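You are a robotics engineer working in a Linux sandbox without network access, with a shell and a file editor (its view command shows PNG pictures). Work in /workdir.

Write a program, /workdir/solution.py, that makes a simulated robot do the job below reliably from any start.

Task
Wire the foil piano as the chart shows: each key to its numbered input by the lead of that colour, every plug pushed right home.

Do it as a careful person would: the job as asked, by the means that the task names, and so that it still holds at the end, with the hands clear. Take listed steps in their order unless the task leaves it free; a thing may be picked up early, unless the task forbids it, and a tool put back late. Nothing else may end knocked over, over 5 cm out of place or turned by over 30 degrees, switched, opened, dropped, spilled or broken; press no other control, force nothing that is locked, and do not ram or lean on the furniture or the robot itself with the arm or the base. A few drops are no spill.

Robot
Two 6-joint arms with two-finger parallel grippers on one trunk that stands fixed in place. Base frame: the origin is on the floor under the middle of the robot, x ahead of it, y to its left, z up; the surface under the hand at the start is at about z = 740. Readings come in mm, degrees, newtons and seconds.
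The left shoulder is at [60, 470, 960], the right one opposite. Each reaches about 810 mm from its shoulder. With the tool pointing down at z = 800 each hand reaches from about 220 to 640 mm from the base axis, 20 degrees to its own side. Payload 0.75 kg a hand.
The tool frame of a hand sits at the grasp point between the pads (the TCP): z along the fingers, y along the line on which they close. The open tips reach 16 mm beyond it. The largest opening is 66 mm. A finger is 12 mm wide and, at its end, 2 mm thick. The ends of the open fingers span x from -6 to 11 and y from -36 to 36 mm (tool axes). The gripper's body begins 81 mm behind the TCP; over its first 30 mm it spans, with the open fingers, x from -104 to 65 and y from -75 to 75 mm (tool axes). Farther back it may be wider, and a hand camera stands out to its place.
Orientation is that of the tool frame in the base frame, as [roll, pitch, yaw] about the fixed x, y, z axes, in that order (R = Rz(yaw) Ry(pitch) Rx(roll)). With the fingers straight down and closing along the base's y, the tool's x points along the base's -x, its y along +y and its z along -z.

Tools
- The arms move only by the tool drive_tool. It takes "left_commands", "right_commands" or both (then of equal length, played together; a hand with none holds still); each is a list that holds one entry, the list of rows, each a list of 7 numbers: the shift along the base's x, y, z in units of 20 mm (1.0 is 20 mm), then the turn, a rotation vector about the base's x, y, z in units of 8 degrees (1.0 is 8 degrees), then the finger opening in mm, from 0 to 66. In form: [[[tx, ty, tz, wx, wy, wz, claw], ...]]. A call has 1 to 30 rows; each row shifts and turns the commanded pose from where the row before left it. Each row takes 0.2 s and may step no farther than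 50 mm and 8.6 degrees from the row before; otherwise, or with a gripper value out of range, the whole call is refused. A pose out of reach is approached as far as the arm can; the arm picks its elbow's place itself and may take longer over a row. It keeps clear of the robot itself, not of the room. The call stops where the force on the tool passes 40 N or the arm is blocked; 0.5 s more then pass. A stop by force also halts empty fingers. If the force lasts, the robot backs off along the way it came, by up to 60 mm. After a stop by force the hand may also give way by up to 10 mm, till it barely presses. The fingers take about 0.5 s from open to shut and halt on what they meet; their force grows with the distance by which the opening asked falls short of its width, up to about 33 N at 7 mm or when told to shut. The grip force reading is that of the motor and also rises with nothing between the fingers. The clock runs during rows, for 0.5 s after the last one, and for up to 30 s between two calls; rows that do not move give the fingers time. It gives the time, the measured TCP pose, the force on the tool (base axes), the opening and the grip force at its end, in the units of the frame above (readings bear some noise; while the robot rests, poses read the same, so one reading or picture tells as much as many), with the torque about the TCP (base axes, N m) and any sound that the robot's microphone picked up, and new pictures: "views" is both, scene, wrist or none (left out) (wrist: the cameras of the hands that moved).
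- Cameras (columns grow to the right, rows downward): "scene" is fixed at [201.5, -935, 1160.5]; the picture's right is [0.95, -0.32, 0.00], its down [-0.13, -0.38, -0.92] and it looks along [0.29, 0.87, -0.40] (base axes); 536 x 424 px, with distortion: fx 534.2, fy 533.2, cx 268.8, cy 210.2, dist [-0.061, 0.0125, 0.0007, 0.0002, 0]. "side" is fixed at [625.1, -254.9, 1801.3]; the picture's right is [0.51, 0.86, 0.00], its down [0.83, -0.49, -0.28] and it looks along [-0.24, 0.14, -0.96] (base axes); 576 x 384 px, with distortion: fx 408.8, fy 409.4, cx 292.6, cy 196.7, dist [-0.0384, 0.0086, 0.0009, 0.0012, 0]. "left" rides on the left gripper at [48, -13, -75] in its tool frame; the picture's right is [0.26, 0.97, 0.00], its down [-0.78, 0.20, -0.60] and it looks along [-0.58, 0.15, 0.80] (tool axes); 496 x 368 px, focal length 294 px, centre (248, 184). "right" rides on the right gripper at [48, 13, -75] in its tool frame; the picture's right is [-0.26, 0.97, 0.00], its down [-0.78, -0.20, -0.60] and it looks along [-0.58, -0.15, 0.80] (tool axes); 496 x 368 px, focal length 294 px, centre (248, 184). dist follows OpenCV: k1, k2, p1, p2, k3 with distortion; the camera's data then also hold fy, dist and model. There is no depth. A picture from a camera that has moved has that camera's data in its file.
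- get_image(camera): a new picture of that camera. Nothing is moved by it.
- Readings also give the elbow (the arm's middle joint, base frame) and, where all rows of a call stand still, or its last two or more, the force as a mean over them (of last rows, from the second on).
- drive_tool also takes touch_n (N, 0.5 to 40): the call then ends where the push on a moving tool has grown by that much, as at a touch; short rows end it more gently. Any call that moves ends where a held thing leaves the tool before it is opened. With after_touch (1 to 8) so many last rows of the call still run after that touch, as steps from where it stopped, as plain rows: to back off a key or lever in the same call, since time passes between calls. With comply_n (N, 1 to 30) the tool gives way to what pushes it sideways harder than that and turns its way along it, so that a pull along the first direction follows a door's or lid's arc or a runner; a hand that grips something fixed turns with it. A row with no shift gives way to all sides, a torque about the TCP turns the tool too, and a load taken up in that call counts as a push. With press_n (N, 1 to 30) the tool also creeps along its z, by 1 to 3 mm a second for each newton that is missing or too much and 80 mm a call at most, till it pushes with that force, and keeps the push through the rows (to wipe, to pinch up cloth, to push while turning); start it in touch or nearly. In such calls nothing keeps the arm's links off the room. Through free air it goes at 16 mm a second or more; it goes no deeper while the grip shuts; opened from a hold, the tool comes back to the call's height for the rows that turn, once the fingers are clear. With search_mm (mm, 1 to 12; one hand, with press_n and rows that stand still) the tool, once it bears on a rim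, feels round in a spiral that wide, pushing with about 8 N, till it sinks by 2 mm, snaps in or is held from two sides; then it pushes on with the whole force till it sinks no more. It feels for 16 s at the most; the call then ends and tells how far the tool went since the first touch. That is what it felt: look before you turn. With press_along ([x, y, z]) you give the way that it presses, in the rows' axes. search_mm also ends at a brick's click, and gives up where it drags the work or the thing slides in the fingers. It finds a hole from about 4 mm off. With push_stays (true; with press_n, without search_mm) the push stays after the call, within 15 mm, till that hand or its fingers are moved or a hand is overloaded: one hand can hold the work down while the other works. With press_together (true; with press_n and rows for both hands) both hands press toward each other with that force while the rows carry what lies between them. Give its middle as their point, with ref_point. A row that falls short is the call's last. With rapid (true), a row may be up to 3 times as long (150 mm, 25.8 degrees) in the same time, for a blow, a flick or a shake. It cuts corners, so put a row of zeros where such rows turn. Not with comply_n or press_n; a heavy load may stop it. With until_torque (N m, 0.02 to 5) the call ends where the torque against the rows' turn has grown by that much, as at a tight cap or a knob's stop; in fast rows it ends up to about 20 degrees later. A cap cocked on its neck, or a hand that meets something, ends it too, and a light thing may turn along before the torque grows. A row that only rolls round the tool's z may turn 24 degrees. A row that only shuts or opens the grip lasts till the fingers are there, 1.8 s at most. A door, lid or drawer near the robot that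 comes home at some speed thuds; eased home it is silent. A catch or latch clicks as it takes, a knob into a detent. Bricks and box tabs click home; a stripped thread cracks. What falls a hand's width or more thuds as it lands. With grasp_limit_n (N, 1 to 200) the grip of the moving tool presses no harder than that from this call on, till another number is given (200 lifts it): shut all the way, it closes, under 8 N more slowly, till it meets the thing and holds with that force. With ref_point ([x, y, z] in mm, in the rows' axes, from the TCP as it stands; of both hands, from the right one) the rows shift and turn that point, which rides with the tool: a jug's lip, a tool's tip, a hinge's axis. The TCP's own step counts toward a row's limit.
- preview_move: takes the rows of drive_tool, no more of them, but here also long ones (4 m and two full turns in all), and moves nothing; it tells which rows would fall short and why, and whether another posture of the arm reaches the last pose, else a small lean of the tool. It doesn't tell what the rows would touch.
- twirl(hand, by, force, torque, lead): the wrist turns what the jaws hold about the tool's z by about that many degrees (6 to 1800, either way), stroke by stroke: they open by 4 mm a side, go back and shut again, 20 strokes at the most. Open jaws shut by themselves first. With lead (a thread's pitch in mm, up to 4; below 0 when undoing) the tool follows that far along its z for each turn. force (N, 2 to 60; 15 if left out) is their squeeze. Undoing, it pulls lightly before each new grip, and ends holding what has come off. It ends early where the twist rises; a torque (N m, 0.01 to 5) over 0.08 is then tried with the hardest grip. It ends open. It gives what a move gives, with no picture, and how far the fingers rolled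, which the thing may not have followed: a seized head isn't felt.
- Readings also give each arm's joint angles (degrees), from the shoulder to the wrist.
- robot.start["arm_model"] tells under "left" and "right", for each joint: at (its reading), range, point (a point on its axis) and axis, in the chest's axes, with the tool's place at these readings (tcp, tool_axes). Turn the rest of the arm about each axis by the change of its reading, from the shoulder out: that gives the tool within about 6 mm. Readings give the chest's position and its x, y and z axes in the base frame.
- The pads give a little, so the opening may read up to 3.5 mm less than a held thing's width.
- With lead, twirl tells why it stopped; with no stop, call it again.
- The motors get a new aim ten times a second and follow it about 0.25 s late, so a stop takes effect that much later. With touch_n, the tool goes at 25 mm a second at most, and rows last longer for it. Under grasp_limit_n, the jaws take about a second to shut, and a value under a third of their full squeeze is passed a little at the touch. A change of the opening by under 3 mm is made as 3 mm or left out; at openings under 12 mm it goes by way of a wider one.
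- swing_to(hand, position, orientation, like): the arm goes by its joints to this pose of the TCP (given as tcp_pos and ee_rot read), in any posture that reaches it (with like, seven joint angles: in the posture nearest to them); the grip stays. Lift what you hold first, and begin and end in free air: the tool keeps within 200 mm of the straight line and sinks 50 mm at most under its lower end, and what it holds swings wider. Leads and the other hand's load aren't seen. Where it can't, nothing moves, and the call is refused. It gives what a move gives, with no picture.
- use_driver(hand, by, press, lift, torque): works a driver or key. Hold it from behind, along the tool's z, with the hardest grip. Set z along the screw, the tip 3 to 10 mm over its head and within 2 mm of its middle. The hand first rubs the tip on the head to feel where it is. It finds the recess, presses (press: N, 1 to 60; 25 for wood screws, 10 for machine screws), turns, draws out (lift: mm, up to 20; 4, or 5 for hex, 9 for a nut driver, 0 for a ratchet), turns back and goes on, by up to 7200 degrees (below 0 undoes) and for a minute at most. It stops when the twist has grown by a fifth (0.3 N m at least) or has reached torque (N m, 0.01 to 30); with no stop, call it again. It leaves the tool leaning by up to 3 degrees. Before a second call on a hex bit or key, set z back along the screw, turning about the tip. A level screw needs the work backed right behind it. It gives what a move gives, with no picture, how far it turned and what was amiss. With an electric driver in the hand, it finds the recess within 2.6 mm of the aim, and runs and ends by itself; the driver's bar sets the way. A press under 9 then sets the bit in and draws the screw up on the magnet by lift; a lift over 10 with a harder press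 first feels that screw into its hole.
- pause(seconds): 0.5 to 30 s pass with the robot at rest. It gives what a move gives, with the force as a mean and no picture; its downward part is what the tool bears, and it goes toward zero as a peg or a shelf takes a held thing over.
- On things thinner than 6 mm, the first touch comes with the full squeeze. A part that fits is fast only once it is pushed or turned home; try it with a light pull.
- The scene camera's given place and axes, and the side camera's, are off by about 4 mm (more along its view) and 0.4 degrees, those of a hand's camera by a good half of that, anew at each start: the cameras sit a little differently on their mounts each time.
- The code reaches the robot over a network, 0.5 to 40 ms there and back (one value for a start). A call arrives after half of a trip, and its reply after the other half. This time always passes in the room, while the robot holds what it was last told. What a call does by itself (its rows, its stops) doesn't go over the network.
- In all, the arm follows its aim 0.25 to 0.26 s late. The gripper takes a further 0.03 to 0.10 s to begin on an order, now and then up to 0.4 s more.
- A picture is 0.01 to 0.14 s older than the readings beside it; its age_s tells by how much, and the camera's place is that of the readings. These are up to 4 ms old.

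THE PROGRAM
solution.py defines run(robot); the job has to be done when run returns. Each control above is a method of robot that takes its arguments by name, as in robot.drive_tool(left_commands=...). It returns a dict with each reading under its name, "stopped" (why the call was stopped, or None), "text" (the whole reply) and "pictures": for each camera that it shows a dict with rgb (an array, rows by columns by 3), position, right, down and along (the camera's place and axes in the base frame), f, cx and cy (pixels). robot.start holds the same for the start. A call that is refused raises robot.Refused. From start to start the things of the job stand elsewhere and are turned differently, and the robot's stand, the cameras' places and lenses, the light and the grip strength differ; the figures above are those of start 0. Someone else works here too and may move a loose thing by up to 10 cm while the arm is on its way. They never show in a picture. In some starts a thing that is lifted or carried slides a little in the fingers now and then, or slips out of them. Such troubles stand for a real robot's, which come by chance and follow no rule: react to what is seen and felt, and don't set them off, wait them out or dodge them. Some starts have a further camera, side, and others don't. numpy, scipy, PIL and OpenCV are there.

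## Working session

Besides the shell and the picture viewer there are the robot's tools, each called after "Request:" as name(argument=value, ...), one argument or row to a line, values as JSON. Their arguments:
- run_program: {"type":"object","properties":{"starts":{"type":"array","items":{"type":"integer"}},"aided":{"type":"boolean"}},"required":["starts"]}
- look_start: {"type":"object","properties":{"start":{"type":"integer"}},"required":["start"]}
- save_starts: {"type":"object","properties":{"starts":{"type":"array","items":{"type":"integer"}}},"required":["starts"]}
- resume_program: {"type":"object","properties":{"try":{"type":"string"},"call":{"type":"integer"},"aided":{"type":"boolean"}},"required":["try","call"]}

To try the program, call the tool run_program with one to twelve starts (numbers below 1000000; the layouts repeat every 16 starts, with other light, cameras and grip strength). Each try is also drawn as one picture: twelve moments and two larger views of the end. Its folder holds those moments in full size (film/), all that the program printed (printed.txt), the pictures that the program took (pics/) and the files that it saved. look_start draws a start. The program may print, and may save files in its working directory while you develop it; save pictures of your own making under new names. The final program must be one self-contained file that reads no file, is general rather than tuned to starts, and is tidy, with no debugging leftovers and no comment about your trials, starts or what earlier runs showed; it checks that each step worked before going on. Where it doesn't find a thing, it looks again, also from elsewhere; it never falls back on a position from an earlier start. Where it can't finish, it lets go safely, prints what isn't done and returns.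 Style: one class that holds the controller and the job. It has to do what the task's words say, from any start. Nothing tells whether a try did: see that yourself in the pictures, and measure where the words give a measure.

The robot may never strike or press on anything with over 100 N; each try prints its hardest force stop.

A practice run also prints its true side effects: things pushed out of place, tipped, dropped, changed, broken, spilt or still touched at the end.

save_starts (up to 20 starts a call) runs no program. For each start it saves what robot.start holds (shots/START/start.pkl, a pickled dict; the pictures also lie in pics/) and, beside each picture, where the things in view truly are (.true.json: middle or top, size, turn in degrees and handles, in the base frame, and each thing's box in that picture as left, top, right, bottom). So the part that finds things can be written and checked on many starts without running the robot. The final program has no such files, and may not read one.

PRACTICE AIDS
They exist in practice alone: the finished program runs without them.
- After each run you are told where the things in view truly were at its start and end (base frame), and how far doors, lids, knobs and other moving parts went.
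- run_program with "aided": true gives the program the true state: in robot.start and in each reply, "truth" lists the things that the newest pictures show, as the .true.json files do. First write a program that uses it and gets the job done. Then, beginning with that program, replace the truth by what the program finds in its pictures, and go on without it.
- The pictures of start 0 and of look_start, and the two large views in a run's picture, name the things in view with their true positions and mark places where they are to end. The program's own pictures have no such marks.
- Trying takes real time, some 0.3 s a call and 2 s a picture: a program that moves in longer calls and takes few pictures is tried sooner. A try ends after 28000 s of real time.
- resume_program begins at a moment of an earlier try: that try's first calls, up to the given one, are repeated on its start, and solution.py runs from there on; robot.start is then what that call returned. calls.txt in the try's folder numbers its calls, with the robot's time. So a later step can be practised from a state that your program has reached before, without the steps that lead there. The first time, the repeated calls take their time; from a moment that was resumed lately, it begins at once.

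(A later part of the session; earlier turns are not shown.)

```bash
cd /workdir; for s in 1 9; do echo == $s; tail -n +3 runs/015_start$s/trace.txt | cut -c1-200; done
```

```text
== 1
73/31 t147 --- yellow D
79/33 t161 examined l q 1.00 at [-121.1  250.3  746.3] yaw -148 slope 5 | err [-3.1 -0.   0.5] tilt 95 true 90
89/34 t175 picked l q 1.00 lean 91.3 mid [ 3.3 -0.5 10.3] op 10.8 | err [-2.8  0.7 -0.6] tilt 91 true 90
96/34 t195    swivel end [-2.8 -0.8 -1.5]
99/35 t198 swivelled l q 0.97 lean 26.8 mid [ 4.3 -0.8  7.2] op 11.0 | err [-1.6  1.1  0.9] tilt 4 true 4
103/36 t209 hover l q 1.00 lean 29.4 mid [ 3.4 -0.5  9.7] op 11.0 yaw -5 | err [-2.1  0.6 -0.2] tilt 3 true 2
103/36 t209    track [0, 1] [ 0.2  0.5  0.1 -0.1] res 0.1
108/36 t216       lowered tip [ 0.1  0.1 -3.6] rot [-0.  -0.3 -0.2] F [ 1.2 -0.4  0.8] op 11.0
109/37 t216 at l q 1.00 true-sock [ 2.5  0.4 21.8] | err [-2.5 -0.3  0.1] tilt 0 true 1
110/37 t216    drive stopped in row 10 (left hand): it sank and bears again, or is held from two sides; the commanded pose is now t ['the left tool went since the first touch: [0.5, -0.3, -5.2]']
110/37 t219       searched tip [ 1.1  0.  -9.4] rot [ 0.1 -0.  -0.5] F [-1.2  0.5  1.2] op 11.0
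111/38 t219 at l q 1.00 true-sock [ 3.5 -0.5 16.8] | err [-2.4  0.4 -0.7] tilt 0 true 2
112/38 t221       pushed tip [ 1.2  0.4 -9.6] rot [-0.1 -0.1  0.1] F [ 3.6 -2.1 10.1] op 11.0
113/38 t221    drive None ['heard: snap']
113/38 t223       pushed tip [ -0.6   1.  -14.4] rot [-0.1  0.5  0.2] F [ 6.8 -5.  13.3] op 11.0
114/38 t224       eased tip [ -0.7   0.4 -14.8] rot [-0.2  0.4 -0. ] F [ 2.5 -3.1 -2. ] op 11.0
117/39 t229    track [0, 6, 8, 9] [-0.4 -0.4 -0.  -0. ] res 0.2
117/39 t229 SEATED yellow D [ 2.5  0.4 11.8] tilt 1 piano [403.0, -1.0] -4.0 mine [410.5  -5.5  -4.5]
117/39 t229 --- yellow 1
122/41 t239 examined l q 1.00 at [-81.6 194.6 744.9] yaw 139 slope 1 | err [-2.3  0.  -1.1] tilt 91 true 90
132/42 t253 picked l q 0.95 lean 93.1 mid [10.6 -0.6 10.3] op 11.0 | err [-3.3  0.7 -0.5] tilt 94 true 91
141/42 t274    swivel end [-3.4  1.8 -2.9]
144/43 t277 swivelled l q 0.89 lean 28.6 mid [ 7.4 -0.5 14.4] op 11.0 | err [-2.3  1.7 -0.6] tilt 2 true 1
148/44 t287 hover l q 0.97 lean 32.6 mid [ 7.2 -0.5 15.9] op 11.0 yaw -6 | err [-1.1  0.8 -1.6] tilt 4 true 1
148/44 t287    track [5] [ 0.4  0.3 -0.  -0. ] res 0.0
156/44 t299       lowered tip [ 1.9 -1.4 -1.1] rot [ 0.  -0.1  0.1] F [-1.1  1.7  0.6] op 11.0
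157/45 t299 at l q 0.97 true-sock [ 3.4 -2.1 25. ] | err [-1.6  0.5 -0.6] tilt 0 true 3
158/45 t299    drive stopped in row 10 (left hand): it sank and bears again, or is held from two sides; the commanded pose is now t ['the left tool went since the first touch: [1.3, 0.4, -6.7]']
158/45 t303       searched tip [ 3.  -0.4 -8.7] rot [-0.2 -0.5  0. ] F [-1.1 -0.6  1.2] op 11.0
159/46 t303 at l q 0.97 true-sock [ 3.3 -1.1 18. ] | err [-0.5  0.5 -1.2] tilt 1 true 3
160/46 t305       pushed tip [ 2.4  0.5 -9. ] rot [-0.3 -0.1  0. ] F [ 3.2 -1.6  8.7] op 11.0
161/46 t307       pushed tip [ -0.3   1.1 -13.7] rot [0.1 0.6 0.2] F [ 5.5 -3.2 15.9] op 11.0
162/46 t307    drive None ['heard: snap']
162/46 t308       pushed tip [ -0.9   1.2 -15.4] rot [0.3 0.5 0.3] F [ 5.9 -4.2 20.8] op 11.0
163/46 t310       eased tip [ -1.    0.7 -15.5] rot [ 0.2  0.  -0.1] F [ 9.6 -4.8 -2.7] op 11.0
166/47 t315 SEATED yellow 1 [ 2.2 -0.2 12. ] tilt 1 piano [403.0, -1.0] -4.0 mine [410.9  -5.2  -4.5]
166/47 t315 --- purple G
173/49 t333 examined r q 1.00 at [  35.2 -182.2  745.7] yaw 171 slope 1 | err [-2.6  0.1 -0.3] tilt 91 true 90
181/50 t344 picked r q 1.00 lean 91.4 mid [ 3.2 -0.2 10. ] op 11.0 | err [-2.3 -0.7 -0.6] tilt 92 true 90
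188/50 t362    swivel end [-4.6 -0.2  0.4]
191/51 t364 swivelled r q 1.00 lean 23.4 mid [ 4.6 -0.1  7.7] op 11.0 | err [-3.7 -0.1  1. ] tilt 7 true 7
195/52 t376 hover r q 1.00 lean 24.5 mid [ 4.5 -0.3  8.3] op 11.0 yaw 4 | err [-2.4  0.3  0.3] tilt 1 true 0
195/52 t376    track [4] [-0.2 -0.1 -0.   0. ] res 0.0
203/52 t387       lowered tip [ 0.2 -0.2 -1.9] rot [ 0.1 -0.2 -0.3] F [-0.7 -1.7  0.7] op 11.0
204/53 t387 at r q 1.00 true-sock [ 1.9 -0.  23.8] | err [-1.8 -0.2 -0.2] tilt 0 true 1
205/53 t387    drive stopped in row 10 (right hand): it sank and bears again, or is held from two sides; the commanded pose is now  ['the right tool went since the first touch: [-0.3, -0.2, -9.5]', 'h
205/53 t401       searched tip [  0.1   0.  -13.7] rot [-0.  -0.5 -0.4] F [ 0.5  0.2 -0.7] op 11.0
206/54 t401 at r q 1.00 true-sock [ 1.9 -0.  11.8] | err [-2.1  0.  -0. ] tilt 1 true 0
207/54 t403       pushed tip [  0.2   0.1 -14.2] rot [ 0.1 -0.1 -0.1] F [3.2 0.9 8.8] op 11.0
208/54 t405       pushed tip [ -0.   -0.1 -14.7] rot [0.2 0.2 0.2] F [ 3.5  3.1 16.1] op 11.0
209/54 t407       pushed tip [  0.   -0.3 -15.1] rot [ 0.3  0.3 -0.5] F [ 5.2  3.6 20.3] op 11.0
210/54 t408       pushed tip [ -1.7  -0.3 -19. ] rot [-0.1  0.4 -0.3] F [ 5.2  5.2 22.9] op 11.0
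211/54 t410       pushed tip [ -1.6  -0.3 -19.1] rot [-0.3  0.1 -0.2] F [ 5.6  5.4 33.8] op 11.0
212/54 t412       eased tip [ -1.9  -0.1 -18.8] rot [-0.2 -0.   0. ] F [ 6.1  5.7 -4.8] op 11.0
213/55 t412 stuck r q 1.00 true-sock [ 1.9 -0.  11.8] | err [-3.9 -0.1 -5.1] tilt 0 true 1
214/55 t412    drive None ['heard: pop']
216/56 t415 hover r q 0.97 lean 25.4 mid [ 0.8 -0.4  5.1] op 11.0 yaw 4 | err [-6.4 -2.7 -0. ] tilt 2 true 1
216/56 t415 lay down right [-85.  -40.  773.5]
== 9
76/32 t143 --- purple G
81/34 t152 examined r q 1.00 at [-144.6 -241.   746.2] yaw 169 slope 9 | err [ 0.8 -1.5  0.5] tilt 99 true 90
87/35 t161 picked r q 1.00 lean 91.3 mid [ 4.3 -0.8 10.3] op 11.2 | err [ 1.2 -2.5 -1.3] tilt 92 true 90
94/35 t180    swivel end [-4.7  0.5 -1.6]
97/36 t183 swivelled r q 0.84 lean 27.3 mid [ 4.2 -1.1  9.8] op 11.2 | err [-2.8 -0.6  0.3] tilt 3 true 4
101/37 t195 hover r q 1.00 lean 30.0 mid [ 4.3 -1.   9.9] op 10.8 yaw 8 | err [ 0.2 -0.5 -0.9] tilt 3 true 3
101/37 t195    track [3, 4, 6] [ 0.4 -0.1 -0.2 -0.2] res 0.4
109/37 t206       lowered tip [ 1.  -0.4 -2.5] rot [-0.1 -0.   0.3] F [1.7 0.  1.6] op 10.8
110/38 t206 at r q 1.00 true-sock [ 1.3  0.6 23.8] | err [-0.3 -0.8 -0.8] tilt 0 true 1
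111/38 t206    drive stopped in row 10 (right hand): it sank and bears again, or is held from two sides; the commanded pose is now  ['the right tool went since the first touch: [0.1, 0.0, -6.4]']
111/38 t209       searched tip [ 2.9 -0.2 -8.9] rot [-0.3 -1.   0.3] F [-2.5 -1.   3.1] op 10.8
112/39 t209 at r q 1.00 true-sock [ 2.3  0.6 17.8] | err [ 0.1 -0.3 -1.2] tilt 1 true 3
113/39 t211       pushed tip [ 1.8 -0.2 -9.3] rot [ 0.2 -0.1 -0.2] F [5.2 3.4 6.6] op 10.8
114/39 t213       pushed tip [ -0.    0.1 -10.9] rot [ 0.2  0.5 -0.1] F [ 5.9  3.8 14. ] op 11.2
115/39 t214       pushed tip [  0.    0.2 -11.8] rot [ 0.   0.2 -0.4] F [ 7.4  4.4 19.8] op 11.2
116/39 t214    drive None ['heard: snap']
116/39 t216       pushed tip [ -0.6   0.1 -16.1] rot [-0.2  0.2  0. ] F [10.4  7.4 23.4] op 11.2
117/39 t218       eased tip [ -0.4  -0.2 -15.1] rot [-0.  -0.1  0.2] F [ 6.6  3.9 -3.9] op 11.2
120/40 t222    track [6, 7, 9] [-0.   0.4 -0.3 -0.3] res 0.4
120/40 t222 SEATED purple G [ 1.3  0.6 11.8] tilt 1 piano [452.0, 4.0] 5.0 mine [458.3  -6.1   2.7]
120/40 t222 --- purple 4
125/42 t232 examined r q 1.00 at [-148.9 -175.   744.6] yaw -162 slope 1 | err [ 0.8 -3.1 -1.4] tilt 91 true 90
132/43 t242 picked r q 0.97 lean 90.0 mid [ 4.1 -0.9 10.7] op 11.2 | err [ 1.2 -3.2 -0.6] tilt 91 true 90
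140/43 t262    swivel end [-3.9  0.1 -1.9]
143/44 t265 swivelled r q 1.00 lean 27.4 mid [ 4.4 -0.5  8.8] op 11.2 | err [-1.6 -2.   1.4] tilt 3 true 3
147/45 t275 hover r q 1.00 lean 28.7 mid [ 3.5 -1.1 11.4] op 11.2 yaw 7 | err [-0.3 -0.4 -0.6] tilt 1 true 1
147/45 t275    track [7, 9] [0.2 0.5 0.1 0.1] res 0.0
153/45 t284       lowered tip [ 0.2 -0.  -1.9] rot [ 0.2 -0.1  0.2] F [-1.2 -1.8 -0.3] op 11.2
154/46 t284 at r q 1.00 true-sock [ 1.   0.9 24. ] | err [-0.9 -1.  -0.4] tilt 0 true 1
155/46 t284    drive stopped in row 10 (right hand): it sank and bears again, or is held from two sides; the commanded pose is now  ['the right tool went since the first touch: [0.6, -1.5, -7.2]']
155/46 t294       searched tip [ 3.4  0.  -8.4] rot [ 0.9 -2.2  0.7] F [-1.6 -1.1 -1.3] op 11.2
156/47 t294 at r q 1.00 true-sock [ 2.9 -0.2 18. ] | err [-0.4  0.2 -1. ] tilt 2 true 4
157/47 t296       pushed tip [ 2.3 -0.1 -8.8] rot [ 0.3 -0.2 -0.4] F [2.1 2.2 6.8] op 11.2
158/47 t298       pushed tip [  0.1  -0.2 -11.9] rot [ 0.   0.5 -0.4] F [ 8.7  6.5 16.2] op 11.2
159/47 t298    drive None ['heard: snap']
159/47 t299       pushed tip [ -0.6  -0.2 -16.2] rot [-0.1  0.5 -0. ] F [12.5  8.5 20.7] op 11.2
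160/47 t301       eased tip [ -0.9  -0.9 -15.4] rot [0.1 0.  0.4] F [ 7.7  5.7 -0.7] op 11.2
163/48 t305    track [9] [ 0.2 -0.4 -0.  -0. ] res 0.0
163/48 t305 SEATED purple 4 [ 0.9 -0.1 12. ] tilt 1 piano [452.0, 4.0] 5.0 mine [458.6  -6.1   2.9]
163/48 t305 --- yellow D
170/50 t323 examined l q 1.00 at [-61.6 246.4 747. ] yaw -173 slope 8 | err [-5.9 -0.8  1.3] tilt 98 true 90
177/51 t333 picked l q 1.00 lean 91.2 mid [ 4.1 -0.7 11.1] op 10.8 | err [-5.5 -1.  -0.5] tilt 92 true 91
184/51 t353    swivel end [-5.8 -0.7 -2.5]
187/52 t356 swivelled l q 1.00 lean 28.7 mid [ 5.1 -0.8  8.6] op 11.2 | err [-3.9 -0.6 -1.1] tilt 2 true 3
191/53 t367 hover l q 1.00 lean 34.2 mid [ 4.9 -0.7  9.7] op 10.8 yaw -3 | err [-3.5 -0.5 -0.2] tilt 6 true 6
191/53 t367    track [0, 1] [-1.6  0.   0.3  0. ] res 0.1
196/53 t375       lowered tip [ 0.5 -0.3 -4.8] rot [ 0.2 -0.2  0.1] F [ 1.4 -0.4  0.5] op 10.8
197/54 t375 at l q 1.00 true-sock [ 2.3  0.1 20.8] | err [-2.  -0.6 -0.1] tilt 0 true 0
198/54 t375    drive None ['the left tool went since the first touch: [0.8, -0.7, -5.5]']
198/54 t393       searched tip [  0.6  -0.  -10.8] rot [1.5 1.2 0.2] F [-6.7  6.9 11. ] op 10.8
199/55 t393 at l q 1.00 true-sock [ 2.3  0.1 14.8] | err [-1.2 -0.9 -0.1] tilt 2 true 2
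200/55 t393    drive None ['heard: snap']
200/55 t395       pushed tip [  1.4   0.2 -14.6] rot [0.3 0.4 0. ] F [-4.4  4.2 20.6] op 10.8
201/55 t396       eased tip [  1.   -0.1 -14.9] rot [ 0.5  0.5 -0.1] F [-5.6  5.3 10.7] op 10.8
204/56 t400    track [0, 6] [-0.2 -0.4  0.1 -0.3] res 0.4
204/56 t400 SEATED yellow D [ 2.3  0.1 11.8] tilt 1 piano [452.0, 4.0] 5.0 mine [456.9  -6.5   3.2]
204/56 t400 --- yellow 1
209/58 t411 examined l q 1.00 at [-55.8 209.9 744.9] yaw 129 slope -0 | err [-2.3 -0.1 -1.1] tilt 90 true 90
219/59 t425 picked l q 0.95 lean 91.6 mid [ 4.9 -1.  10.4] op 10.8 | err [-4.2 -0.1  0.5] tilt 92 true 90
```

```bash
cd /workdir; for s in 3 5 6; do echo == $s; tail -n +3 runs/015_start$s/trace.txt | sed 's/stopped in row [0-9]* (\(left\|right\) hand): //; s/, or is held from two sides; the commanded pose is now[ a-z]*//; s/the \(left\|right\) tool went since the first touch/went/; s/  */ /g' | cut -c1-160; done
```

```text
== 3
79/33 t154 --- purple G
84/35 t163 examined r q 1.00 at [-106.4 -170.6 746.1] yaw -171 slope 9 | err [-1.2 -1.6 0.4] tilt 99 true 90
94/36 t177 picked r q 1.00 lean 98.9 mid [6.1 0.4 8.9] op 10.8 | err [-5.7 0.7 0.7] tilt 98 true 90
101/36 t195 swivel end [-4. -0.5 -0.7]
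104/37 t198 swivelled r q 0.95 lean 24.3 mid [ 4.3 0.3 12.5] op 10.8 | err [-6.8 1.1 -0.6] tilt 6 true 9
108/38 t209 hover r q 1.00 lean 22.6 mid [ 4.5 0.2 12.5] op 10.8 yaw 6 | err [-3.3 -0.1 -1.3] tilt 2 true 3
108/38 t209 track [4] [-1.2 -0.2 -0.1 0. ] res 0.0
117/38 t222 lowered tip [ 1. 0.4 -5.8] rot [-0.2 0.1 0.4] F [-0.6 1.1 1.9] op 10.8
118/39 t222 at r q 1.00 true-sock [ 3. 0.5 20.8] | err [-2.1 0.1 -1.1] tilt 0 true 1
119/39 t223 pushed tip [-0.2 0. -7.6] rot [-0. 0.2 -0. ] F [4.7 2.1 4.1] op 10.8
120/39 t225 pushed tip [-0.7 -0.1 -8.4] rot [ 0.1 0.2 -0.3] F [ 6.8 4.2 13.1] op 10.8
121/39 t227 pushed tip [-1. -0.1 -9.3] rot [-0. 0.1 -0.3] F [ 5.5 4.4 20. ] op 10.8
122/39 t229 pushed tip [-1.5 -0.4 -9.9] rot [-0.1 0.2 -0.2] F [ 8.6 6.2 21.2] op 11.2
123/39 t230 pushed tip [ -5.7 -0.3 -17.2] rot [-0.4 0.8 0.4] F [12.9 8.5 19.9] op 11.2
124/39 t232 pushed tip [ -8.9 -0.7 -23.1] rot [-0.4 0.7 0.1] F [11.7 9.8 28.8] op 10.8
125/39 t234 eased tip [-10.2 -0.2 -22.9] rot [-0.3 1. -0. ] F [ 6.1 2.9 -2.6] op 10.8
126/40 t234 stuck r q 1.00 true-sock [-0. -0.3 17.8] | err [ -9.6 -0.7 -15.2] tilt 1 true 5
129/41 t238 hover r q 1.00 lean 17.0 mid [-7.6 0.2 1.7] op 10.8 yaw 6 | err [-3.5 -0.9 -0.9] tilt 6 true 6
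129/41 t238 lay down right [-85. 40. 773.5]
140/43 t258 examined r q 1.00 at [-76.3 52. 767.7] yaw -106 slope 0 | err [-2.2 -0.2 -1.3] tilt 90 true 90
147/44 t268 picked r q 0.95 lean 91.2 mid [ 4.9 0.3 11.1] op 10.8 | err [-4.1 1.1 -1.2] tilt 92 true 91
153/44 t284 swivel end [-3. -0.4 -1.3]
156/45 t287 swivelled r q 0.89 lean 17.7 mid [ 2.7 0.3 11.9] op 10.8 | err [-6.3 -0.3 -0.1] tilt 12 true 12
160/46 t297 hover r q 1.00 lean 18.7 mid [ 2.7 0.2 12.4] op 10.8 yaw 6 | err [-2.6 -0.6 -0.7] tilt 1 true 0
160/46 t297 track [3, 4] [-0.8 -1.3 -0.7 0.3] res 0.3
168/46 t308 lowered tip [ 0.4 0.2 -5.8] rot [-0.1 -0. 0.4] F [2.6 0.8 0.6] op 10.8
169/47 t308 at r q 1.00 true-sock [ 1. -0.4 20.8] | err [-0.6 0.7 -1.1] tilt 0 true 1
170/47 t310 pushed tip [-1.7 -0.2 -5.8] rot [-0.3 0.4 0.1] F [5.7 4.3 4.6] op 10.8
171/47 t312 pushed tip [-3. -0.3 -7.7] rot [-0.1 0.3 -0.2] F [ 6.4 4.7 13.5] op 10.8
172/47 t314 pushed tip [-3.6 -0.3 -8.2] rot [-0. 0.3 -0.2] F [ 7.9 5.7 19.2] op 10.8
173/47 t315 pushed tip [-4.8 -0.4 -9.8] rot [ 0.1 0.3 -0.2] F [ 9.5 7.2 21.9] op 11.2
174/47 t317 pushed tip [ -8.3 -0.7 -15.7] rot [-0.4 0.5 0. ] F [11.6 9.4 20.5] op 11.2
175/47 t317 drive the force on the tool passed its limit at 40 N (the readings are from after the []
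175/47 t318 pushed tip [-14.9 -2.4 -22.6] rot [-0.8 1.4 0.3] F [-0.9 -0.4 4.1] op 0.0
176/47 t320 eased tip [10.5 22.7 12.7] rot [ 2.7 -3.5 1.3] F [ 0.2 0.3 -1.8] op 0.0
177/48 t320 stuck r q 1.00 true-sock [ 21.2 -26.9 -0.2] | err [-14.7 49.3 38.3] tilt 4 true 52
179/48 t323 hover right NONE 0.0
188/51 t354 examined r q 0.97 at [ 5.2 -127.5 778.9] yaw 29 slope 1 | err [-1.2 0.4 -1.1] tilt 91 true 52
195/52 t364 picked r q 0.92 lean 82.7 mid [ 2.6 0.3 14.3] op 11.2 | err [-2.3 -0.9 1.4] tilt 82 true 48
201/52 t377 swivel end [-3.9 1.9 -2.3]
204/53 t380 swivelled r q 0.97 lean 27.3 mid [ 1.1 0.6 13.1] op 10.8 | err [-2.8 -1.5 1.5] tilt 3 true 2
208/54 t392 hover r q 1.00 lean 31.2 mid [ 0.7 0.4 15.2] op 10.8 yaw -3 | err [-1.6 0.3 -0. ] tilt 4 true 5
208/54 t392 track [4] [-0.3 0.2 -0. 0. ] res 0.0
212/54 t398 lowered tip [ 1.1 -0. -6.4] rot [-0. -0.2 0.1] F [ 1.8 0.8 -0.1] op 10.8
213/55 t398 at r q 1.00 true-sock [ 2. -0.5 18.8] | err [-1. 0.4 0.3] tilt 0 true 1
214/55 t400 pushed tip [-0.8 -0.8 -8.2] rot [ 0.2 0.6 -0.4] F [3. 2. 4.9] op 10.8
215/55 t402 pushed tip [-0.6 -0.6 -9.9] rot [-0.3 0.2 -0.2] F [ 2.5 3. 13.6] op 10.8
216/55 t403 pushed tip [ -0.9 -0.8 -12. ] rot [0.2 0.3 0.2] F [ 7.1 5.8 16.5] op 10.8
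217/55 t405 pushed tip [ -1. -0.8 -12.5] rot [ 0.4 0.2 -0.2] F [ 7.7 6.5 22.2] op 10.8
218/55 t407 pushed tip [ -3.7 -1. -18.2] rot [-0.1 0.5 0.1] F [ 9.8 7.9 21.4] op 11.2
219/55 t407 drive None ['heard: snap']
219/55 t408 pushed tip [ -5.8 -1.4 -23.1] rot [-0.5 0.4 -0.1] F [10.5 10.4 24.9] op 10.8
220/55 t410 eased tip [ -6.3 -1. -23. ] rot [-0.4 0.8 0.1] F [ 6. 3. -4.2] op 10.8
223/56 t414 track [7, 9] [-1.2 -0.5 0. -0. ] res 0.1
223/56 t414 SEATED purple G [ 2. -0.5 11.8] tilt 1 piano [421.0, -65.0] 4.0 mine [424.6 -65.8 3.7]
223/56 t414 --- purple 4
== 5
75/32 t147 --- yellow D
81/34 t160 examined l q 1.00 at [-146.1 192.4 745. ] yaw 153 slope 6 | err [-4. -0.2 -0.8] tilt 96 true 90
89/35 t172 picked l q 0.97 lean 100.6 mid [ 7.6 -0.7 9.1] op 11.1 | err [-5.5 0.3 0.8] tilt 100 true 91
96/36 t187 swivelled l q 0.87 lean 59.2 mid [ 7.3 -0.1 12.2] op 11.1 | err [-28.7 -36. -3.8] tilt 21 true 54
102/36 t197 swivel end [-1. -0.8 -2.9]
105/37 t200 swivelled l q 0.87 lean 35.2 mid [ 6.8 -0.3 13.5] op 11.1 | err [-30.1 -31.9 -5.3] tilt 6 true 69
109/38 t213 hover l q 0.82 lean 36.2 mid [ 6.4 -0.3 16.6] op 11.1 yaw 10 | err [-20.6 -16.4 -5.9] tilt 2 true 64
112/38 t217 lowered tip [ -0.4 -2.3 -10.2] rot [-0.5 -0.1 -0.5] F [-0.6 0.1 0.6] op 11.1
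113/39 t217 at l q 0.82 true-sock [19.5 15. 20.8] | err [-19.6 -17. -5.5] tilt 0 true 62
114/39 t219 pushed tip [ -2.8 3.3 -20. ] rot [0.4 0.8 0.4] F [ 0.8 -1.9 8. ] op 11.1
115/39 t221 pushed tip [ -1.3 4.1 -24.6] rot [0.4 0.6 0.6] F [ 3.3 -4.7 14. ] op 11.1
116/39 t223 pushed tip [ -0.7 5.6 -29.7] rot [-0.2 0.5 0.2] F [ 3.7 -7.9 16.3] op 11.1
117/39 t224 pushed tip [ -0.8 6.6 -30.9] rot [-0. 0.4 0. ] F [ 4.2 -7.7 22.5] op 11.1
118/39 t226 pushed tip [ -1.2 6.7 -31.3] rot [-0. 0.2 0.1] F [ 5.9 -8.1 29.9] op 11.1
119/39 t228 pushed tip [ -1.2 7.1 -31.7] rot [0. 0.2 0.3] F [ 5.5 -6. 35.1] op 11.1
120/39 t230 eased tip [ -0.4 8.5 -30.1] rot [-0.1 -0.2 -0.1] F [ 2.1 -5.2 2.7] op 11.1
121/40 t230 stuck l q 0.82 true-sock [19.5 25.1 6.8] | err [-21.3 -16.7 -11.4] tilt 0 true 95
124/41 t234 hover left NONE 11.1
124/41 t234 lay down left [-85. -0. 773.5]
135/43 t255 examined l q 1.00 at [-96.4 -5.4 767.1] yaw 158 slope 1 | err [-19.1 -27.1 -1.9] tilt 91 true 90
140/43 t263 picked left NONE 24.6
148/45 t283 examined r q 1.00 at [-100.1 -8.8 766.6] yaw 148 slope 0 | err [-19.1 -27.9 -2.4] tilt 90 true 90
156/46 t294 picked r q 1.00 lean 91.6 mid [ 5.2 -1.7 10. ] op 11.1 | err [-18.9 -27.8 -1.9] tilt 92 true 90
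164/47 t310 swivelled r q 1.00 lean 91.6 mid [ 5.3 -1.7 10.3] op 11.1 | err [-15.4 -34.5 -1.8] tilt 53 true 51
171/48 t319 swivelled r q 1.00 lean 93.1 mid [ 5.5 -1.6 9.6] op 11.1 | err [-14.4 -34.7 -2. ] tilt 55 true 52
171/48 t319 lay down right [-85. 20. 773.5]
185/50 t357 examined l q 1.00 at [-91.5 9. 767.3] yaw -169 slope -3 | err [-20.9 -26.8 -2.8] tilt 87 true 91
194/50 t371 picked left NONE 25.6
194/50 t371 FAILED
194/50 t371 --- purple G
201/52 t388 examined r q 1.00 at [-133.2 -287. 745.5] yaw 171 slope 0 | err [ 17.6 -35.2 -0.4] tilt 90 true 90
211/53 t402 picked r q 1.00 lean 91.1 mid [ 5.7 -1.7 10.1] op 10.8 | err [ 17.1 -33.9 -0.6] tilt 91 true 90
222/54 t424 swivelled r q 0.84 lean 30.1 mid [ 5.6 -1.5 11.9] op 11.1 | err [-10.2 -35.1 -3.8] tilt 10 true 52
== 6
85/35 t186 --- yellow D
91/37 t199 examined l q 1.00 at [-106.6 176.8 744.5] yaw -159 slope 1 | err [-0.3 0.7 -1.5] tilt 91 true 90
97/38 t208 picked l q 1.00 lean 91.0 mid [ 5.9 -0.8 9.9] op 10.8 | err [-0. 0.5 -0.6] tilt 91 true 90
104/38 t227 swivel end [-3.6 1.7 -0.4]
107/39 t230 swivelled l q 1.00 lean 29.2 mid [ 5. -1.1 9.2] op 10.8 | err [-0.3 2. 0.3] tilt 1 true 1
111/40 t241 hover l q 1.00 lean 30.1 mid [ 4.5 -0.8 11.1] op 10.8 yaw 1 | err [-0.5 0.2 -0.3] tilt 1 true 0
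111/40 t241 track [0, 1, 8] [-0.1 0.1 0. 0. ] res 0.2
119/40 t252 lowered tip [ 0.2 0.2 -6.5] rot [ 0.4 0.2 -0.4] F [ 4.1 -2.2 -4.4] op 10.8
120/41 t252 at l q 1.00 true-sock [ 1.3 -0.4 19.8] | err [-0.9 0.4 -0.8] tilt 0 true 0
121/41 t254 pushed tip [-0.1 0.5 -7.4] rot [-0. 0.2 0.2] F [ 6.2 -6.4 4.3] op 10.8
122/41 t256 pushed tip [-0.3 0.6 -8.7] rot [-0.1 0.2 -0. ] F [ 7.2 -7.4 11.6] op 10.8
123/41 t258 pushed tip [-0.6 0.6 -9.4] rot [-0.2 0.3 0.1] F [ 7.4 -6.1 17.9] op 10.8
124/41 t259 pushed tip [-0.6 0.6 -9.9] rot [-0.1 0.1 0.3] F [ 6.5 -5.9 24.3] op 10.8
125/41 t261 pushed tip [ -2.2 0.6 -13. ] rot [0. 0.3 0.1] F [ 9.5 -10.9 25.4] op 10.8
126/41 t263 pushed tip [ -5.6 0.9 -20.3] rot [ 0.3 0.7 -0.2] F [ 10.6 -12.6 24.3] op 10.8
127/41 t264 eased tip [ -7.6 2.4 -20.1] rot [ 0.5 0.9 -0.6] F [ 5.8 -9.3 -7.8] op 10.8
128/42 t264 stuck l q 1.00 true-sock [ 1.1 -0.2 16.8] | err [ -8.4 2.2 -11.4] tilt 1 true 4
131/43 t268 hover l q 1.00 lean 24.2 mid [-4.5 -0.9 3.8] op 10.8 yaw 1 | err [-4.6 2.9 -0.4] tilt 6 true 5
131/43 t268 lay down left [-85. -20. 773.5]
142/45 t289 examined l q 1.00 at [-71.2 -44.5 773.5] yaw 114 slope -9 | err [-4.8 2.5 0.2] tilt 81 true 71
150/46 t300 picked l q 0.97 lean 80.9 mid [ 6. -0.6 13.1] op 10.8 | err [-4.8 1.4 -1.7] tilt 81 true 72
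156/46 t317 swivel end [-5.4 0.8 -2.5]
159/47 t319 swivelled l q 0.97 lean 29.3 mid [ 5.1 -1.1 12.1] op 10.8 | err [-3.8 2.5 0.8] tilt 1 true 0
163/48 t331 hover l q 0.97 lean 30.1 mid [ 4.4 -0.8 14.3] op 10.8 yaw 1 | err [-4.8 3.3 -0.1] tilt 1 true 1
163/48 t331 track [0, 1, 8] [-2.9 3.2 0.4 0. ] res 0.3
167/48 t337 lowered tip [ 0.8 0.1 -5.4] rot [-0.1 -0.3 -0.3] F [1.2 0.7 0.5] op 10.8
168/49 t337 at l q 0.97 true-sock [ 2.1 0.8 20.8] | err [-1.5 -0.6 -0.7] tilt 0 true 0
169/49 t339 pushed tip [-0.4 0.6 -8. ] rot [0. 0.6 0.6] F [ 4. -2.3 5.9] op 10.8
170/49 t340 pushed tip [ -0.2 0.6 -10.2] rot [-0. 0.5 0.1] F [ 4.4 -5.5 14.1] op 10.8
171/49 t342 pushed tip [ -0.2 0.7 -10.9] rot [-0.2 0.1 0.3] F [ 5.7 -6.5 18.2] op 10.8
172/49 t342 drive None ['heard: snap']
172/49 t344 pushed tip [ -1. 0.5 -15.1] rot [-0. 0.2 -0.2] F [ 7.9 -7.1 23.5] op 11.2
173/49 t346 eased tip [ -1.7 0.6 -14.6] rot [0.1 0.5 0.3] F [ 2.6 -2.6 -6.5] op 11.2
176/50 t349 track [0, 7, 8] [-0.2 0.1 0. -0. ] res 0.3
176/50 t349 SEATED yellow D [ 2.1 0.8 11.8] tilt 1 piano [401.0, 46.0] -1.0 mine [409.1 52.8 -0.6]
176/50 t349 --- yellow 1
193/57 t390 examined l q 1.00 at [-42. 209.9 742.9] yaw 125 slope -12 | err [-2.4 -1.9 -3.5] tilt 78 true 90
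199/58 t399 picked l q 0.92 lean 90.1 mid [ 6.9 -0.6 10.8] op 11.2 | err [-4.5 -1. -0.5] tilt 91 true 91
206/58 t417 swivel end [-3.4 1.5 -0.4]
209/59 t420 swivelled l q 0.97 lean 24.1 mid [ 6.4 -0.7 12.1] op 10.8 | err [-4.1 -0.1 -0.6] tilt 6 true 7
213/60 t430 hover l q 1.00 lean 29.1 mid [ 7. -0.7 12.8] op 10.8 yaw 1 | err [-1.9 -0.2 -1.2] tilt 5 true 3
213/60 t430 track [5] [-0.3 0.3 0.1 0. ] res 0.0
```

```bash
cd /workdir; cat > tr.sh <<'EOF'
#!/bin/sh
tail -n +3 runs/$1_start$2/trace.txt | sed 's/stopped in row [0-9]* (\(left\|right\) hand): //; s/, or is held from two sides; the commanded pose is now[ a-z]*//; s/the \(left\|right\) tool went since the first touch/went/; s/  */ /g; s/\[ /[/g' | cut -c1-${3:-160}
EOF
chmod +x tr.sh; for s in 7 11 14; do echo == $s; ./tr.sh 015 $s | grep -v "examined\|swivel end\| at [lr]\|track"; done
```

```text
== 7
74/31 t148 --- yellow D
88/34 t173 picked l q 1.00 lean 91.1 mid [9.9 0.5 10.8] op 10.9 | err [-2.6 0. -1.1] tilt 91 true 91
99/35 t198 swivelled l q 1.00 lean 35.5 mid [7.6 0. 12.8] op 11.1 | err [1.4 -0.1 -0. ] tilt 5 true 6
103/36 t210 hover l q 1.00 lean 36.8 mid [7.1 0.4 14.9] op 11.1 yaw 7 | err [-2.6 0.6 -0.9] tilt 1 true 2
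111/36 t221 lowered tip [0.8 0. -5.2] rot [-0.4 -0.2 -0. ] F [1.4 -2.4 1.1] op 11.1
113/37 t223 pushed tip [0.5 0.7 -8.6] rot [-0.1 0.7 -0.1] F [1.7 -2.9 6.1] op 11.1
114/37 t224 pushed tip [0.6 0.7 -11. ] rot [-0.1 0.6 0.2] F [4. -6. 15.5] op 11.1
115/37 t224 drive None ['heard: snap']
115/37 t226 pushed tip [0.2 1.1 -14.8] rot [0.1 0.5 0.2] F [3.7 -5.3 20.3] op 11.1
116/37 t228 eased tip [-0.2 0.9 -14.8] rot [0.2 0.5 0. ] F [4.4 -9.5 -2.9] op 11.1
119/38 t232 SEATED yellow D [2.5 -0.1 11.8] tilt 1 piano [421.0, -53.0] 4.0 mine [421.1 -56.3 3.4]
119/38 t232 --- yellow 1
131/41 t252 picked l q 1.00 lean 90.6 mid [8.3 0.4 10.8] op 11.1 | err [-2.1 1.5 -0.6] tilt 91 true 91
141/42 t274 swivelled l q 0.97 lean 33.3 mid [6.3 0.5 13.6] op 11.1 | err [-0.9 0.2 -1.6] tilt 3 true 1
145/43 t285 hover l q 0.97 lean 35.0 mid [6.4 0.7 14.2] op 11.1 yaw -3 | err [-1.2 1.7 -1.7] tilt 2 true 2
153/43 t296 lowered tip [0.5 -2. -0.7] rot [0.2 0.1 0.1] F [-2.3 2.4 1.1] op 11.1
155/44 t296 drive None ['went: [-4.0, 3.3, -1.7]']
155/44 t314 searched tip [-2.2 -2.2 -3.5] rot [-1.5 -1.3 -0.3] F [2.6 -3.3 8.8] op 10.7
157/46 t314 stuck l q 0.97 true-sock [-2.1 -3.1 25. ] | err [-0.8 1.7 -3. ] tilt 2 true 11
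160/47 t317 hover l q 1.00 lean 45.2 mid [6.4 0.5 12.2] op 10.7 yaw -4 | err [-1.8 0.8 -1. ] tilt 11 true 13
168/47 t330 lowered tip [1.5 0. -2.9] rot [0.1 -0.3 -0.1] F [-0.4 0.7 -1. ] op 10.7
170/48 t330 drive None ['went: [0.2, 0.1, -5.9]']
170/48 t347 searched tip [1.7 0.1 -11.9] rot [1. 1.1 -2.4] F [-15.5 8.2 13.9] op 10.8
172/49 t349 pushed tip [3.6 -0.2 -14. ] rot [-0.3 0.8 -0. ] F [-11.8 3.1 22.1] op 10.7
173/49 t351 pushed tip [5.1 0.3 -20. ] rot [-0.4 0.3 0.1] F [-4.7 -1.3 24. ] op 11.1
174/49 t352 pushed tip [4.8 0.8 -22.6] rot [-0.1 0.3 0.1] F [-4. -2.3 29.1] op 11.1
175/49 t354 pushed tip [5.1 0.9 -22.5] rot [-0.1 0.1 0.4] F [-4.2 -3.1 35.8] op 11.1
176/49 t356 eased tip [4.6 0.2 -22.5] rot [-0.7 -0. -0.4] F [-4.1 -3.5 7.8] op 11.1
177/50 t356 stuck l q 1.00 true-sock [3.1 -0.4 13. ] | err [1.5 0.7 -10. ] tilt 1 true 2
179/50 t359 drive the arm was blocked; the commanded pose is now the measured one []
179/50 t360 lay down left [-85. 100. 773.5]
198/52 t392 picked left NONE 25.1
211/54 t411 picked left NONE 25.0
222/56 t427 drive the force on the tool passed its limit at 45 N (the readings are from after the []
224/56 t431 picked left NONE 25.0
224/56 t431 FAILED
224/56 t431 --- purple G
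== 11
78/32 t158 --- yellow D
90/35 t180 picked l q 0.97 lean 84.9 mid [9.9 0.4 11.7] op 11.2 | err [-0. -0.4 -3.1] tilt 85 true 91
104/36 t207 swivelled l q 1.00 lean 33.2 mid [7.6 0.4 14.6] op 11.2 | err [-1. -0.2 -2.4] tilt 3 true 3
108/37 t218 hover l q 1.00 lean 32.4 mid [8.1 0.3 13.8] op 11.2 yaw 2 | err [0.7 -0.2 -2.2] tilt 1 true 6
116/37 t230 lowered tip [1.1 -0.6 -2.9] rot [0.2 -0.1 -0. ] F [-1.3 3.7 -0.7] op 11.2
118/38 t230 drive it sank and bears again['went: [0.2, 2.2, -7.2]']
118/38 t236 searched tip [1.4 -0.4 -10.3] rot [-0.4 -0.7 0.3] F [-0.8 1.5 0.3] op 11.2
120/39 t238 pushed tip [1.3 0. -10.5] rot [-0.5 0.2 0.3] F [2.5 -0.4 7.3] op 11.2
121/39 t240 pushed tip [1.2 0.2 -12. ] rot [-0.4 0.3 0.3] F [2.6 -3.6 17.1] op 11.2
122/39 t241 pushed tip [0.3 0.4 -14.7] rot [-0.1 0.4 -0. ] F [6. -6.8 21.3] op 11.2
123/39 t243 pushed tip [-3.3 0.8 -23.5] rot [0.5 0.8 -0.3] F [7. -8.5 21.4] op 11.2
124/39 t245 pushed tip [-3.8 0.6 -25.5] rot [0.2 0.7 0.3] F [5.4 -9.6 34.9] op 11.2
125/39 t247 eased tip [-4.3 1. -25.8] rot [-0.5 0.4 0. ] F [6.4 -10.5 -4.9] op 11.2
126/40 t247 stuck l q 1.00 true-sock [1.3 0.5 15.8] | err [-5.5 0.6 -16.1] tilt 1 true 3
129/41 t251 hover l q 1.00 lean 27.9 mid [-2.1 0. 2.9] op 11.2 yaw 2 | err [-3.2 2.2 -1.7] tilt 5 true 4
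129/41 t251 lay down left [-85. 40. 773.5]
151/44 t296 picked r q 1.00 lean 79.0 mid [4.2 -1. 7.9] op 11.2 | err [-4.5 4.4 -2.6] tilt 79 true 73
161/45 t318 swivelled r q 1.00 lean 18.2 mid [6.2 -1.2 7.9] op 11.2 | err [-5.7 7.5 -3.5] tilt 12 true 15
165/46 t328 hover r q 1.00 lean 18.9 mid [6.2 -1.3 8.1] op 11.2 yaw 2 | err [-2.4 3.6 -3.5] tilt 1 true 3
173/46 t340 lowered tip [0.1 0.1 -7. ] rot [0. -0.2 0.2] F [-0.5 -1.9 1.1] op 11.2
175/47 t342 pushed tip [-0.2 -0.6 -7.8] rot [0.1 0.1 -0.1] F [3.4 2.8 7.2] op 11.2
176/47 t343 pushed tip [-0.5 -1.3 -10.7] rot [0. 0.3 -0.2] F [4.1 4.8 14.3] op 11.2
177/47 t345 pushed tip [-1. -1.1 -11.6] rot [0. 0.3 -0.2] F [6.1 7.4 18.6] op 11.2
178/47 t347 pushed tip [-3.2 -2.1 -18.6] rot [-0.4 0.7 -0. ] F [6.6 7.6 21.8] op 11.2
179/47 t348 pushed tip [-2.9 -2. -18.9] rot [-0.2 0.3 -0.3] F [4.5 8.2 33.1] op 11.2
180/47 t350 eased tip [-3.7 -1.5 -19.4] rot [0.3 0.1 -0.1] F [4.3 7.6 -4.1] op 11.2
181/48 t350 stuck r q 1.00 true-sock [0.4 -0.6 18.8] | err [-4. -1.2 -12.7] tilt 0 true 5
184/49 t354 hover r q 1.00 lean 19.6 mid [-0.1 -1.8 0.7] op 11.2 yaw 3 | err [-3.1 -4.8 -3.3] tilt 2 true 6
184/49 t354 lay down right [-85. 40. 773.5]
202/52 t383 picked r q 1.00 lean 79.2 mid [3.6 -1.1 8.8] op 11.2 | err [-4.8 -4.2 -3. ] tilt 80 true 77
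211/53 t402 swivelled r q 0.97 lean 25.7 mid [3.9 -1.2 9. ] op 11.2 | err [-7.1 -2.8 -3.6] tilt 4 true 9
215/54 t413 hover r q 1.00 lean 22.9 mid [4.5 -1.2 7.5] op 11.2 yaw 2 | err [-4.5 -4.3 -2.4] tilt 3 true 5
220/54 t421 lowered tip [1. -0.6 -6.8] rot [-0.1 -0.1 -0.1] F [2.1 0.3 0.5] op 11.2
222/55 t423 pushed tip [0.3 -1.1 -7.3] rot [0. 0.5 -0.1] F [5.9 5.9 3.9] op 11.2
223/55 t424 pushed tip [0.2 -1.9 -9.5] rot [-0. 0.1 -0.1] F [7.1 9.5 14.8] op 11.2
224/55 t426 pushed tip [-0.5 -2.3 -10.7] rot [-0. 0.3 -0.1] F [6.9 8.4 17.9] op 11.2
225/55 t428 pushed tip [-4.1 -2.5 -17.5] rot [-0.3 0.8 0. ] F [9. 12.4 18.9] op 11.2
226/55 t430 pushed tip [-4. -2.7 -18.1] rot [-0.3 0.3 -0.2] F [7.9 9.7 29.6] op 11.2
227/55 t430 drive the force on the tool passed its limit at 43 N (the readings are from after the []
227/55 t431 pushed tip [-4.4 -1.5 -18.4] rot [-0.2 0.1 -0.1] F [0.8 0.1 0.8] op 11.2
== 14
114/46 t233 --- purple G
125/49 t251 picked r q 1.00 lean 91.8 mid [6. 0.6 10.4] op 10.9 | err [-2.1 -0.3 -0.5] tilt 92 true 90
136/50 t273 swivelled r q 0.97 lean 25.1 mid [6.6 0.9 8.4] op 11.0 | err [-0.9 -1. 0.3] tilt 5 true 5
140/51 t284 hover r q 0.97 lean 26.6 mid [6.1 0.7 9.9] op 11.0 yaw 9 | err [-0.6 0.2 -1.1] tilt 2 true 0
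145/51 t292 lowered tip [0.2 -0.4 -5.4] rot [-0. -0.1 0. ] F [0.6 -0.5 0.6] op 11.0
147/52 t294 pushed tip [0.2 -0.6 -5.9] rot [0.2 -0. -0.2] F [4.3 2.8 7.4] op 11.0
148/52 t295 pushed tip [-1.3 -1. -8.5] rot [-0. 0.3 0. ] F [5.8 3.3 13.1] op 11.0
149/52 t297 pushed tip [-1.2 -0.9 -8.6] rot [0.1 0.3 -0.1] F [6.6 4.3 23.9] op 11.0
150/52 t299 pushed tip [-1.3 -1.1 -8.7] rot [0.1 0.1 -0.5] F [6.6 5.4 24.4] op 11.0
151/52 t300 pushed tip [-3.7 -1.1 -14.1] rot [-0.4 0.5 -0.1] F [9.2 7.6 25.5] op 11.0
152/52 t302 pushed tip [-6.8 -1.4 -20. ] rot [-0.3 0.8 0.4] F [13.1 10.8 25.3] op 11.0
153/52 t304 eased tip [-7.4 -1. -20.8] rot [-0.3 1. 0.8] F [7.4 5.5 -6.9] op 11.0
154/53 t304 stuck r q 0.97 true-sock [-0.8 -0.8 17.8] | err [-6. -1.2 -13.1] tilt 1 true 6
157/54 t308 hover r q 1.00 lean 24.7 mid [-4.4 0.1 2.6] op 11.0 yaw -0 | err [-2.8 -1.8 -2.5] tilt 3 true 7
157/54 t308 lay down right [-85. -20. 773.5]
176/57 t343 picked r q 0.97 lean 89.2 mid [8. 0.7 11. ] op 10.9 | err [-6.4 -0.4 -2.2] tilt 89 true 86
187/58 t364 swivelled r q 0.97 lean 19.6 mid [6.6 0.9 11.6] op 11.0 | err [-3.8 -0.5 0.5] tilt 11 true 11
191/59 t375 hover r q 1.00 lean 21.0 mid [6.2 0.7 13. ] op 11.0 yaw -1 | err [-4. -1.2 -1.8] tilt 2 true 0
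195/59 t381 lowered tip [0.2 0.1 -8.2] rot [0.1 -0.1 -0. ] F [1.2 1.7 -3.9] op 11.0
197/60 t383 pushed tip [-0.4 -0.1 -8.4] rot [0.2 0.5 -0.1] F [3.8 3.3 4.9] op 11.0
198/60 t385 pushed tip [-0.3 -0.4 -9.9] rot [-0.1 0.2 -0.2] F [4.1 4.5 14.1] op 11.0
199/60 t386 pushed tip [-0.6 -0.5 -10.4] rot [-0.1 0.3 0. ] F [6.5 6.2 20.5] op 11.0
200/60 t388 pushed tip [-0.8 -0.5 -10.9] rot [0.1 0.1 -0.2] F [7.3 5.7 24.8] op 11.0
201/60 t390 pushed tip [-1.9 -0.6 -14. ] rot [-0.1 0.3 -0.3] F [8.8 8.4 25.4] op 11.0
202/60 t391 pushed tip [-5. -0.6 -21.2] rot [-0.3 0.6 0.1] F [10.8 12.1 24.6] op 11.2
203/60 t393 eased tip [-6.1 -0.5 -22. ] rot [-0.4 0.9 0.2] F [4.5 5.4 -5. ] op 11.0
204/61 t393 stuck r q 1.00 true-sock [1. 0. 16.8] | err [-6.7 -0.3 -13.3] tilt 1 true 4
207/62 t397 hover r q 0.97 lean 16.9 mid [-1.4 0.5 3. ] op 11.0 yaw -1 | err [-2.4 -0.4 -0.8] tilt 4 true 5
207/62 t397 lay down right [-85. -20. 773.5]
224/64 t425 picked right NONE 24.5
```

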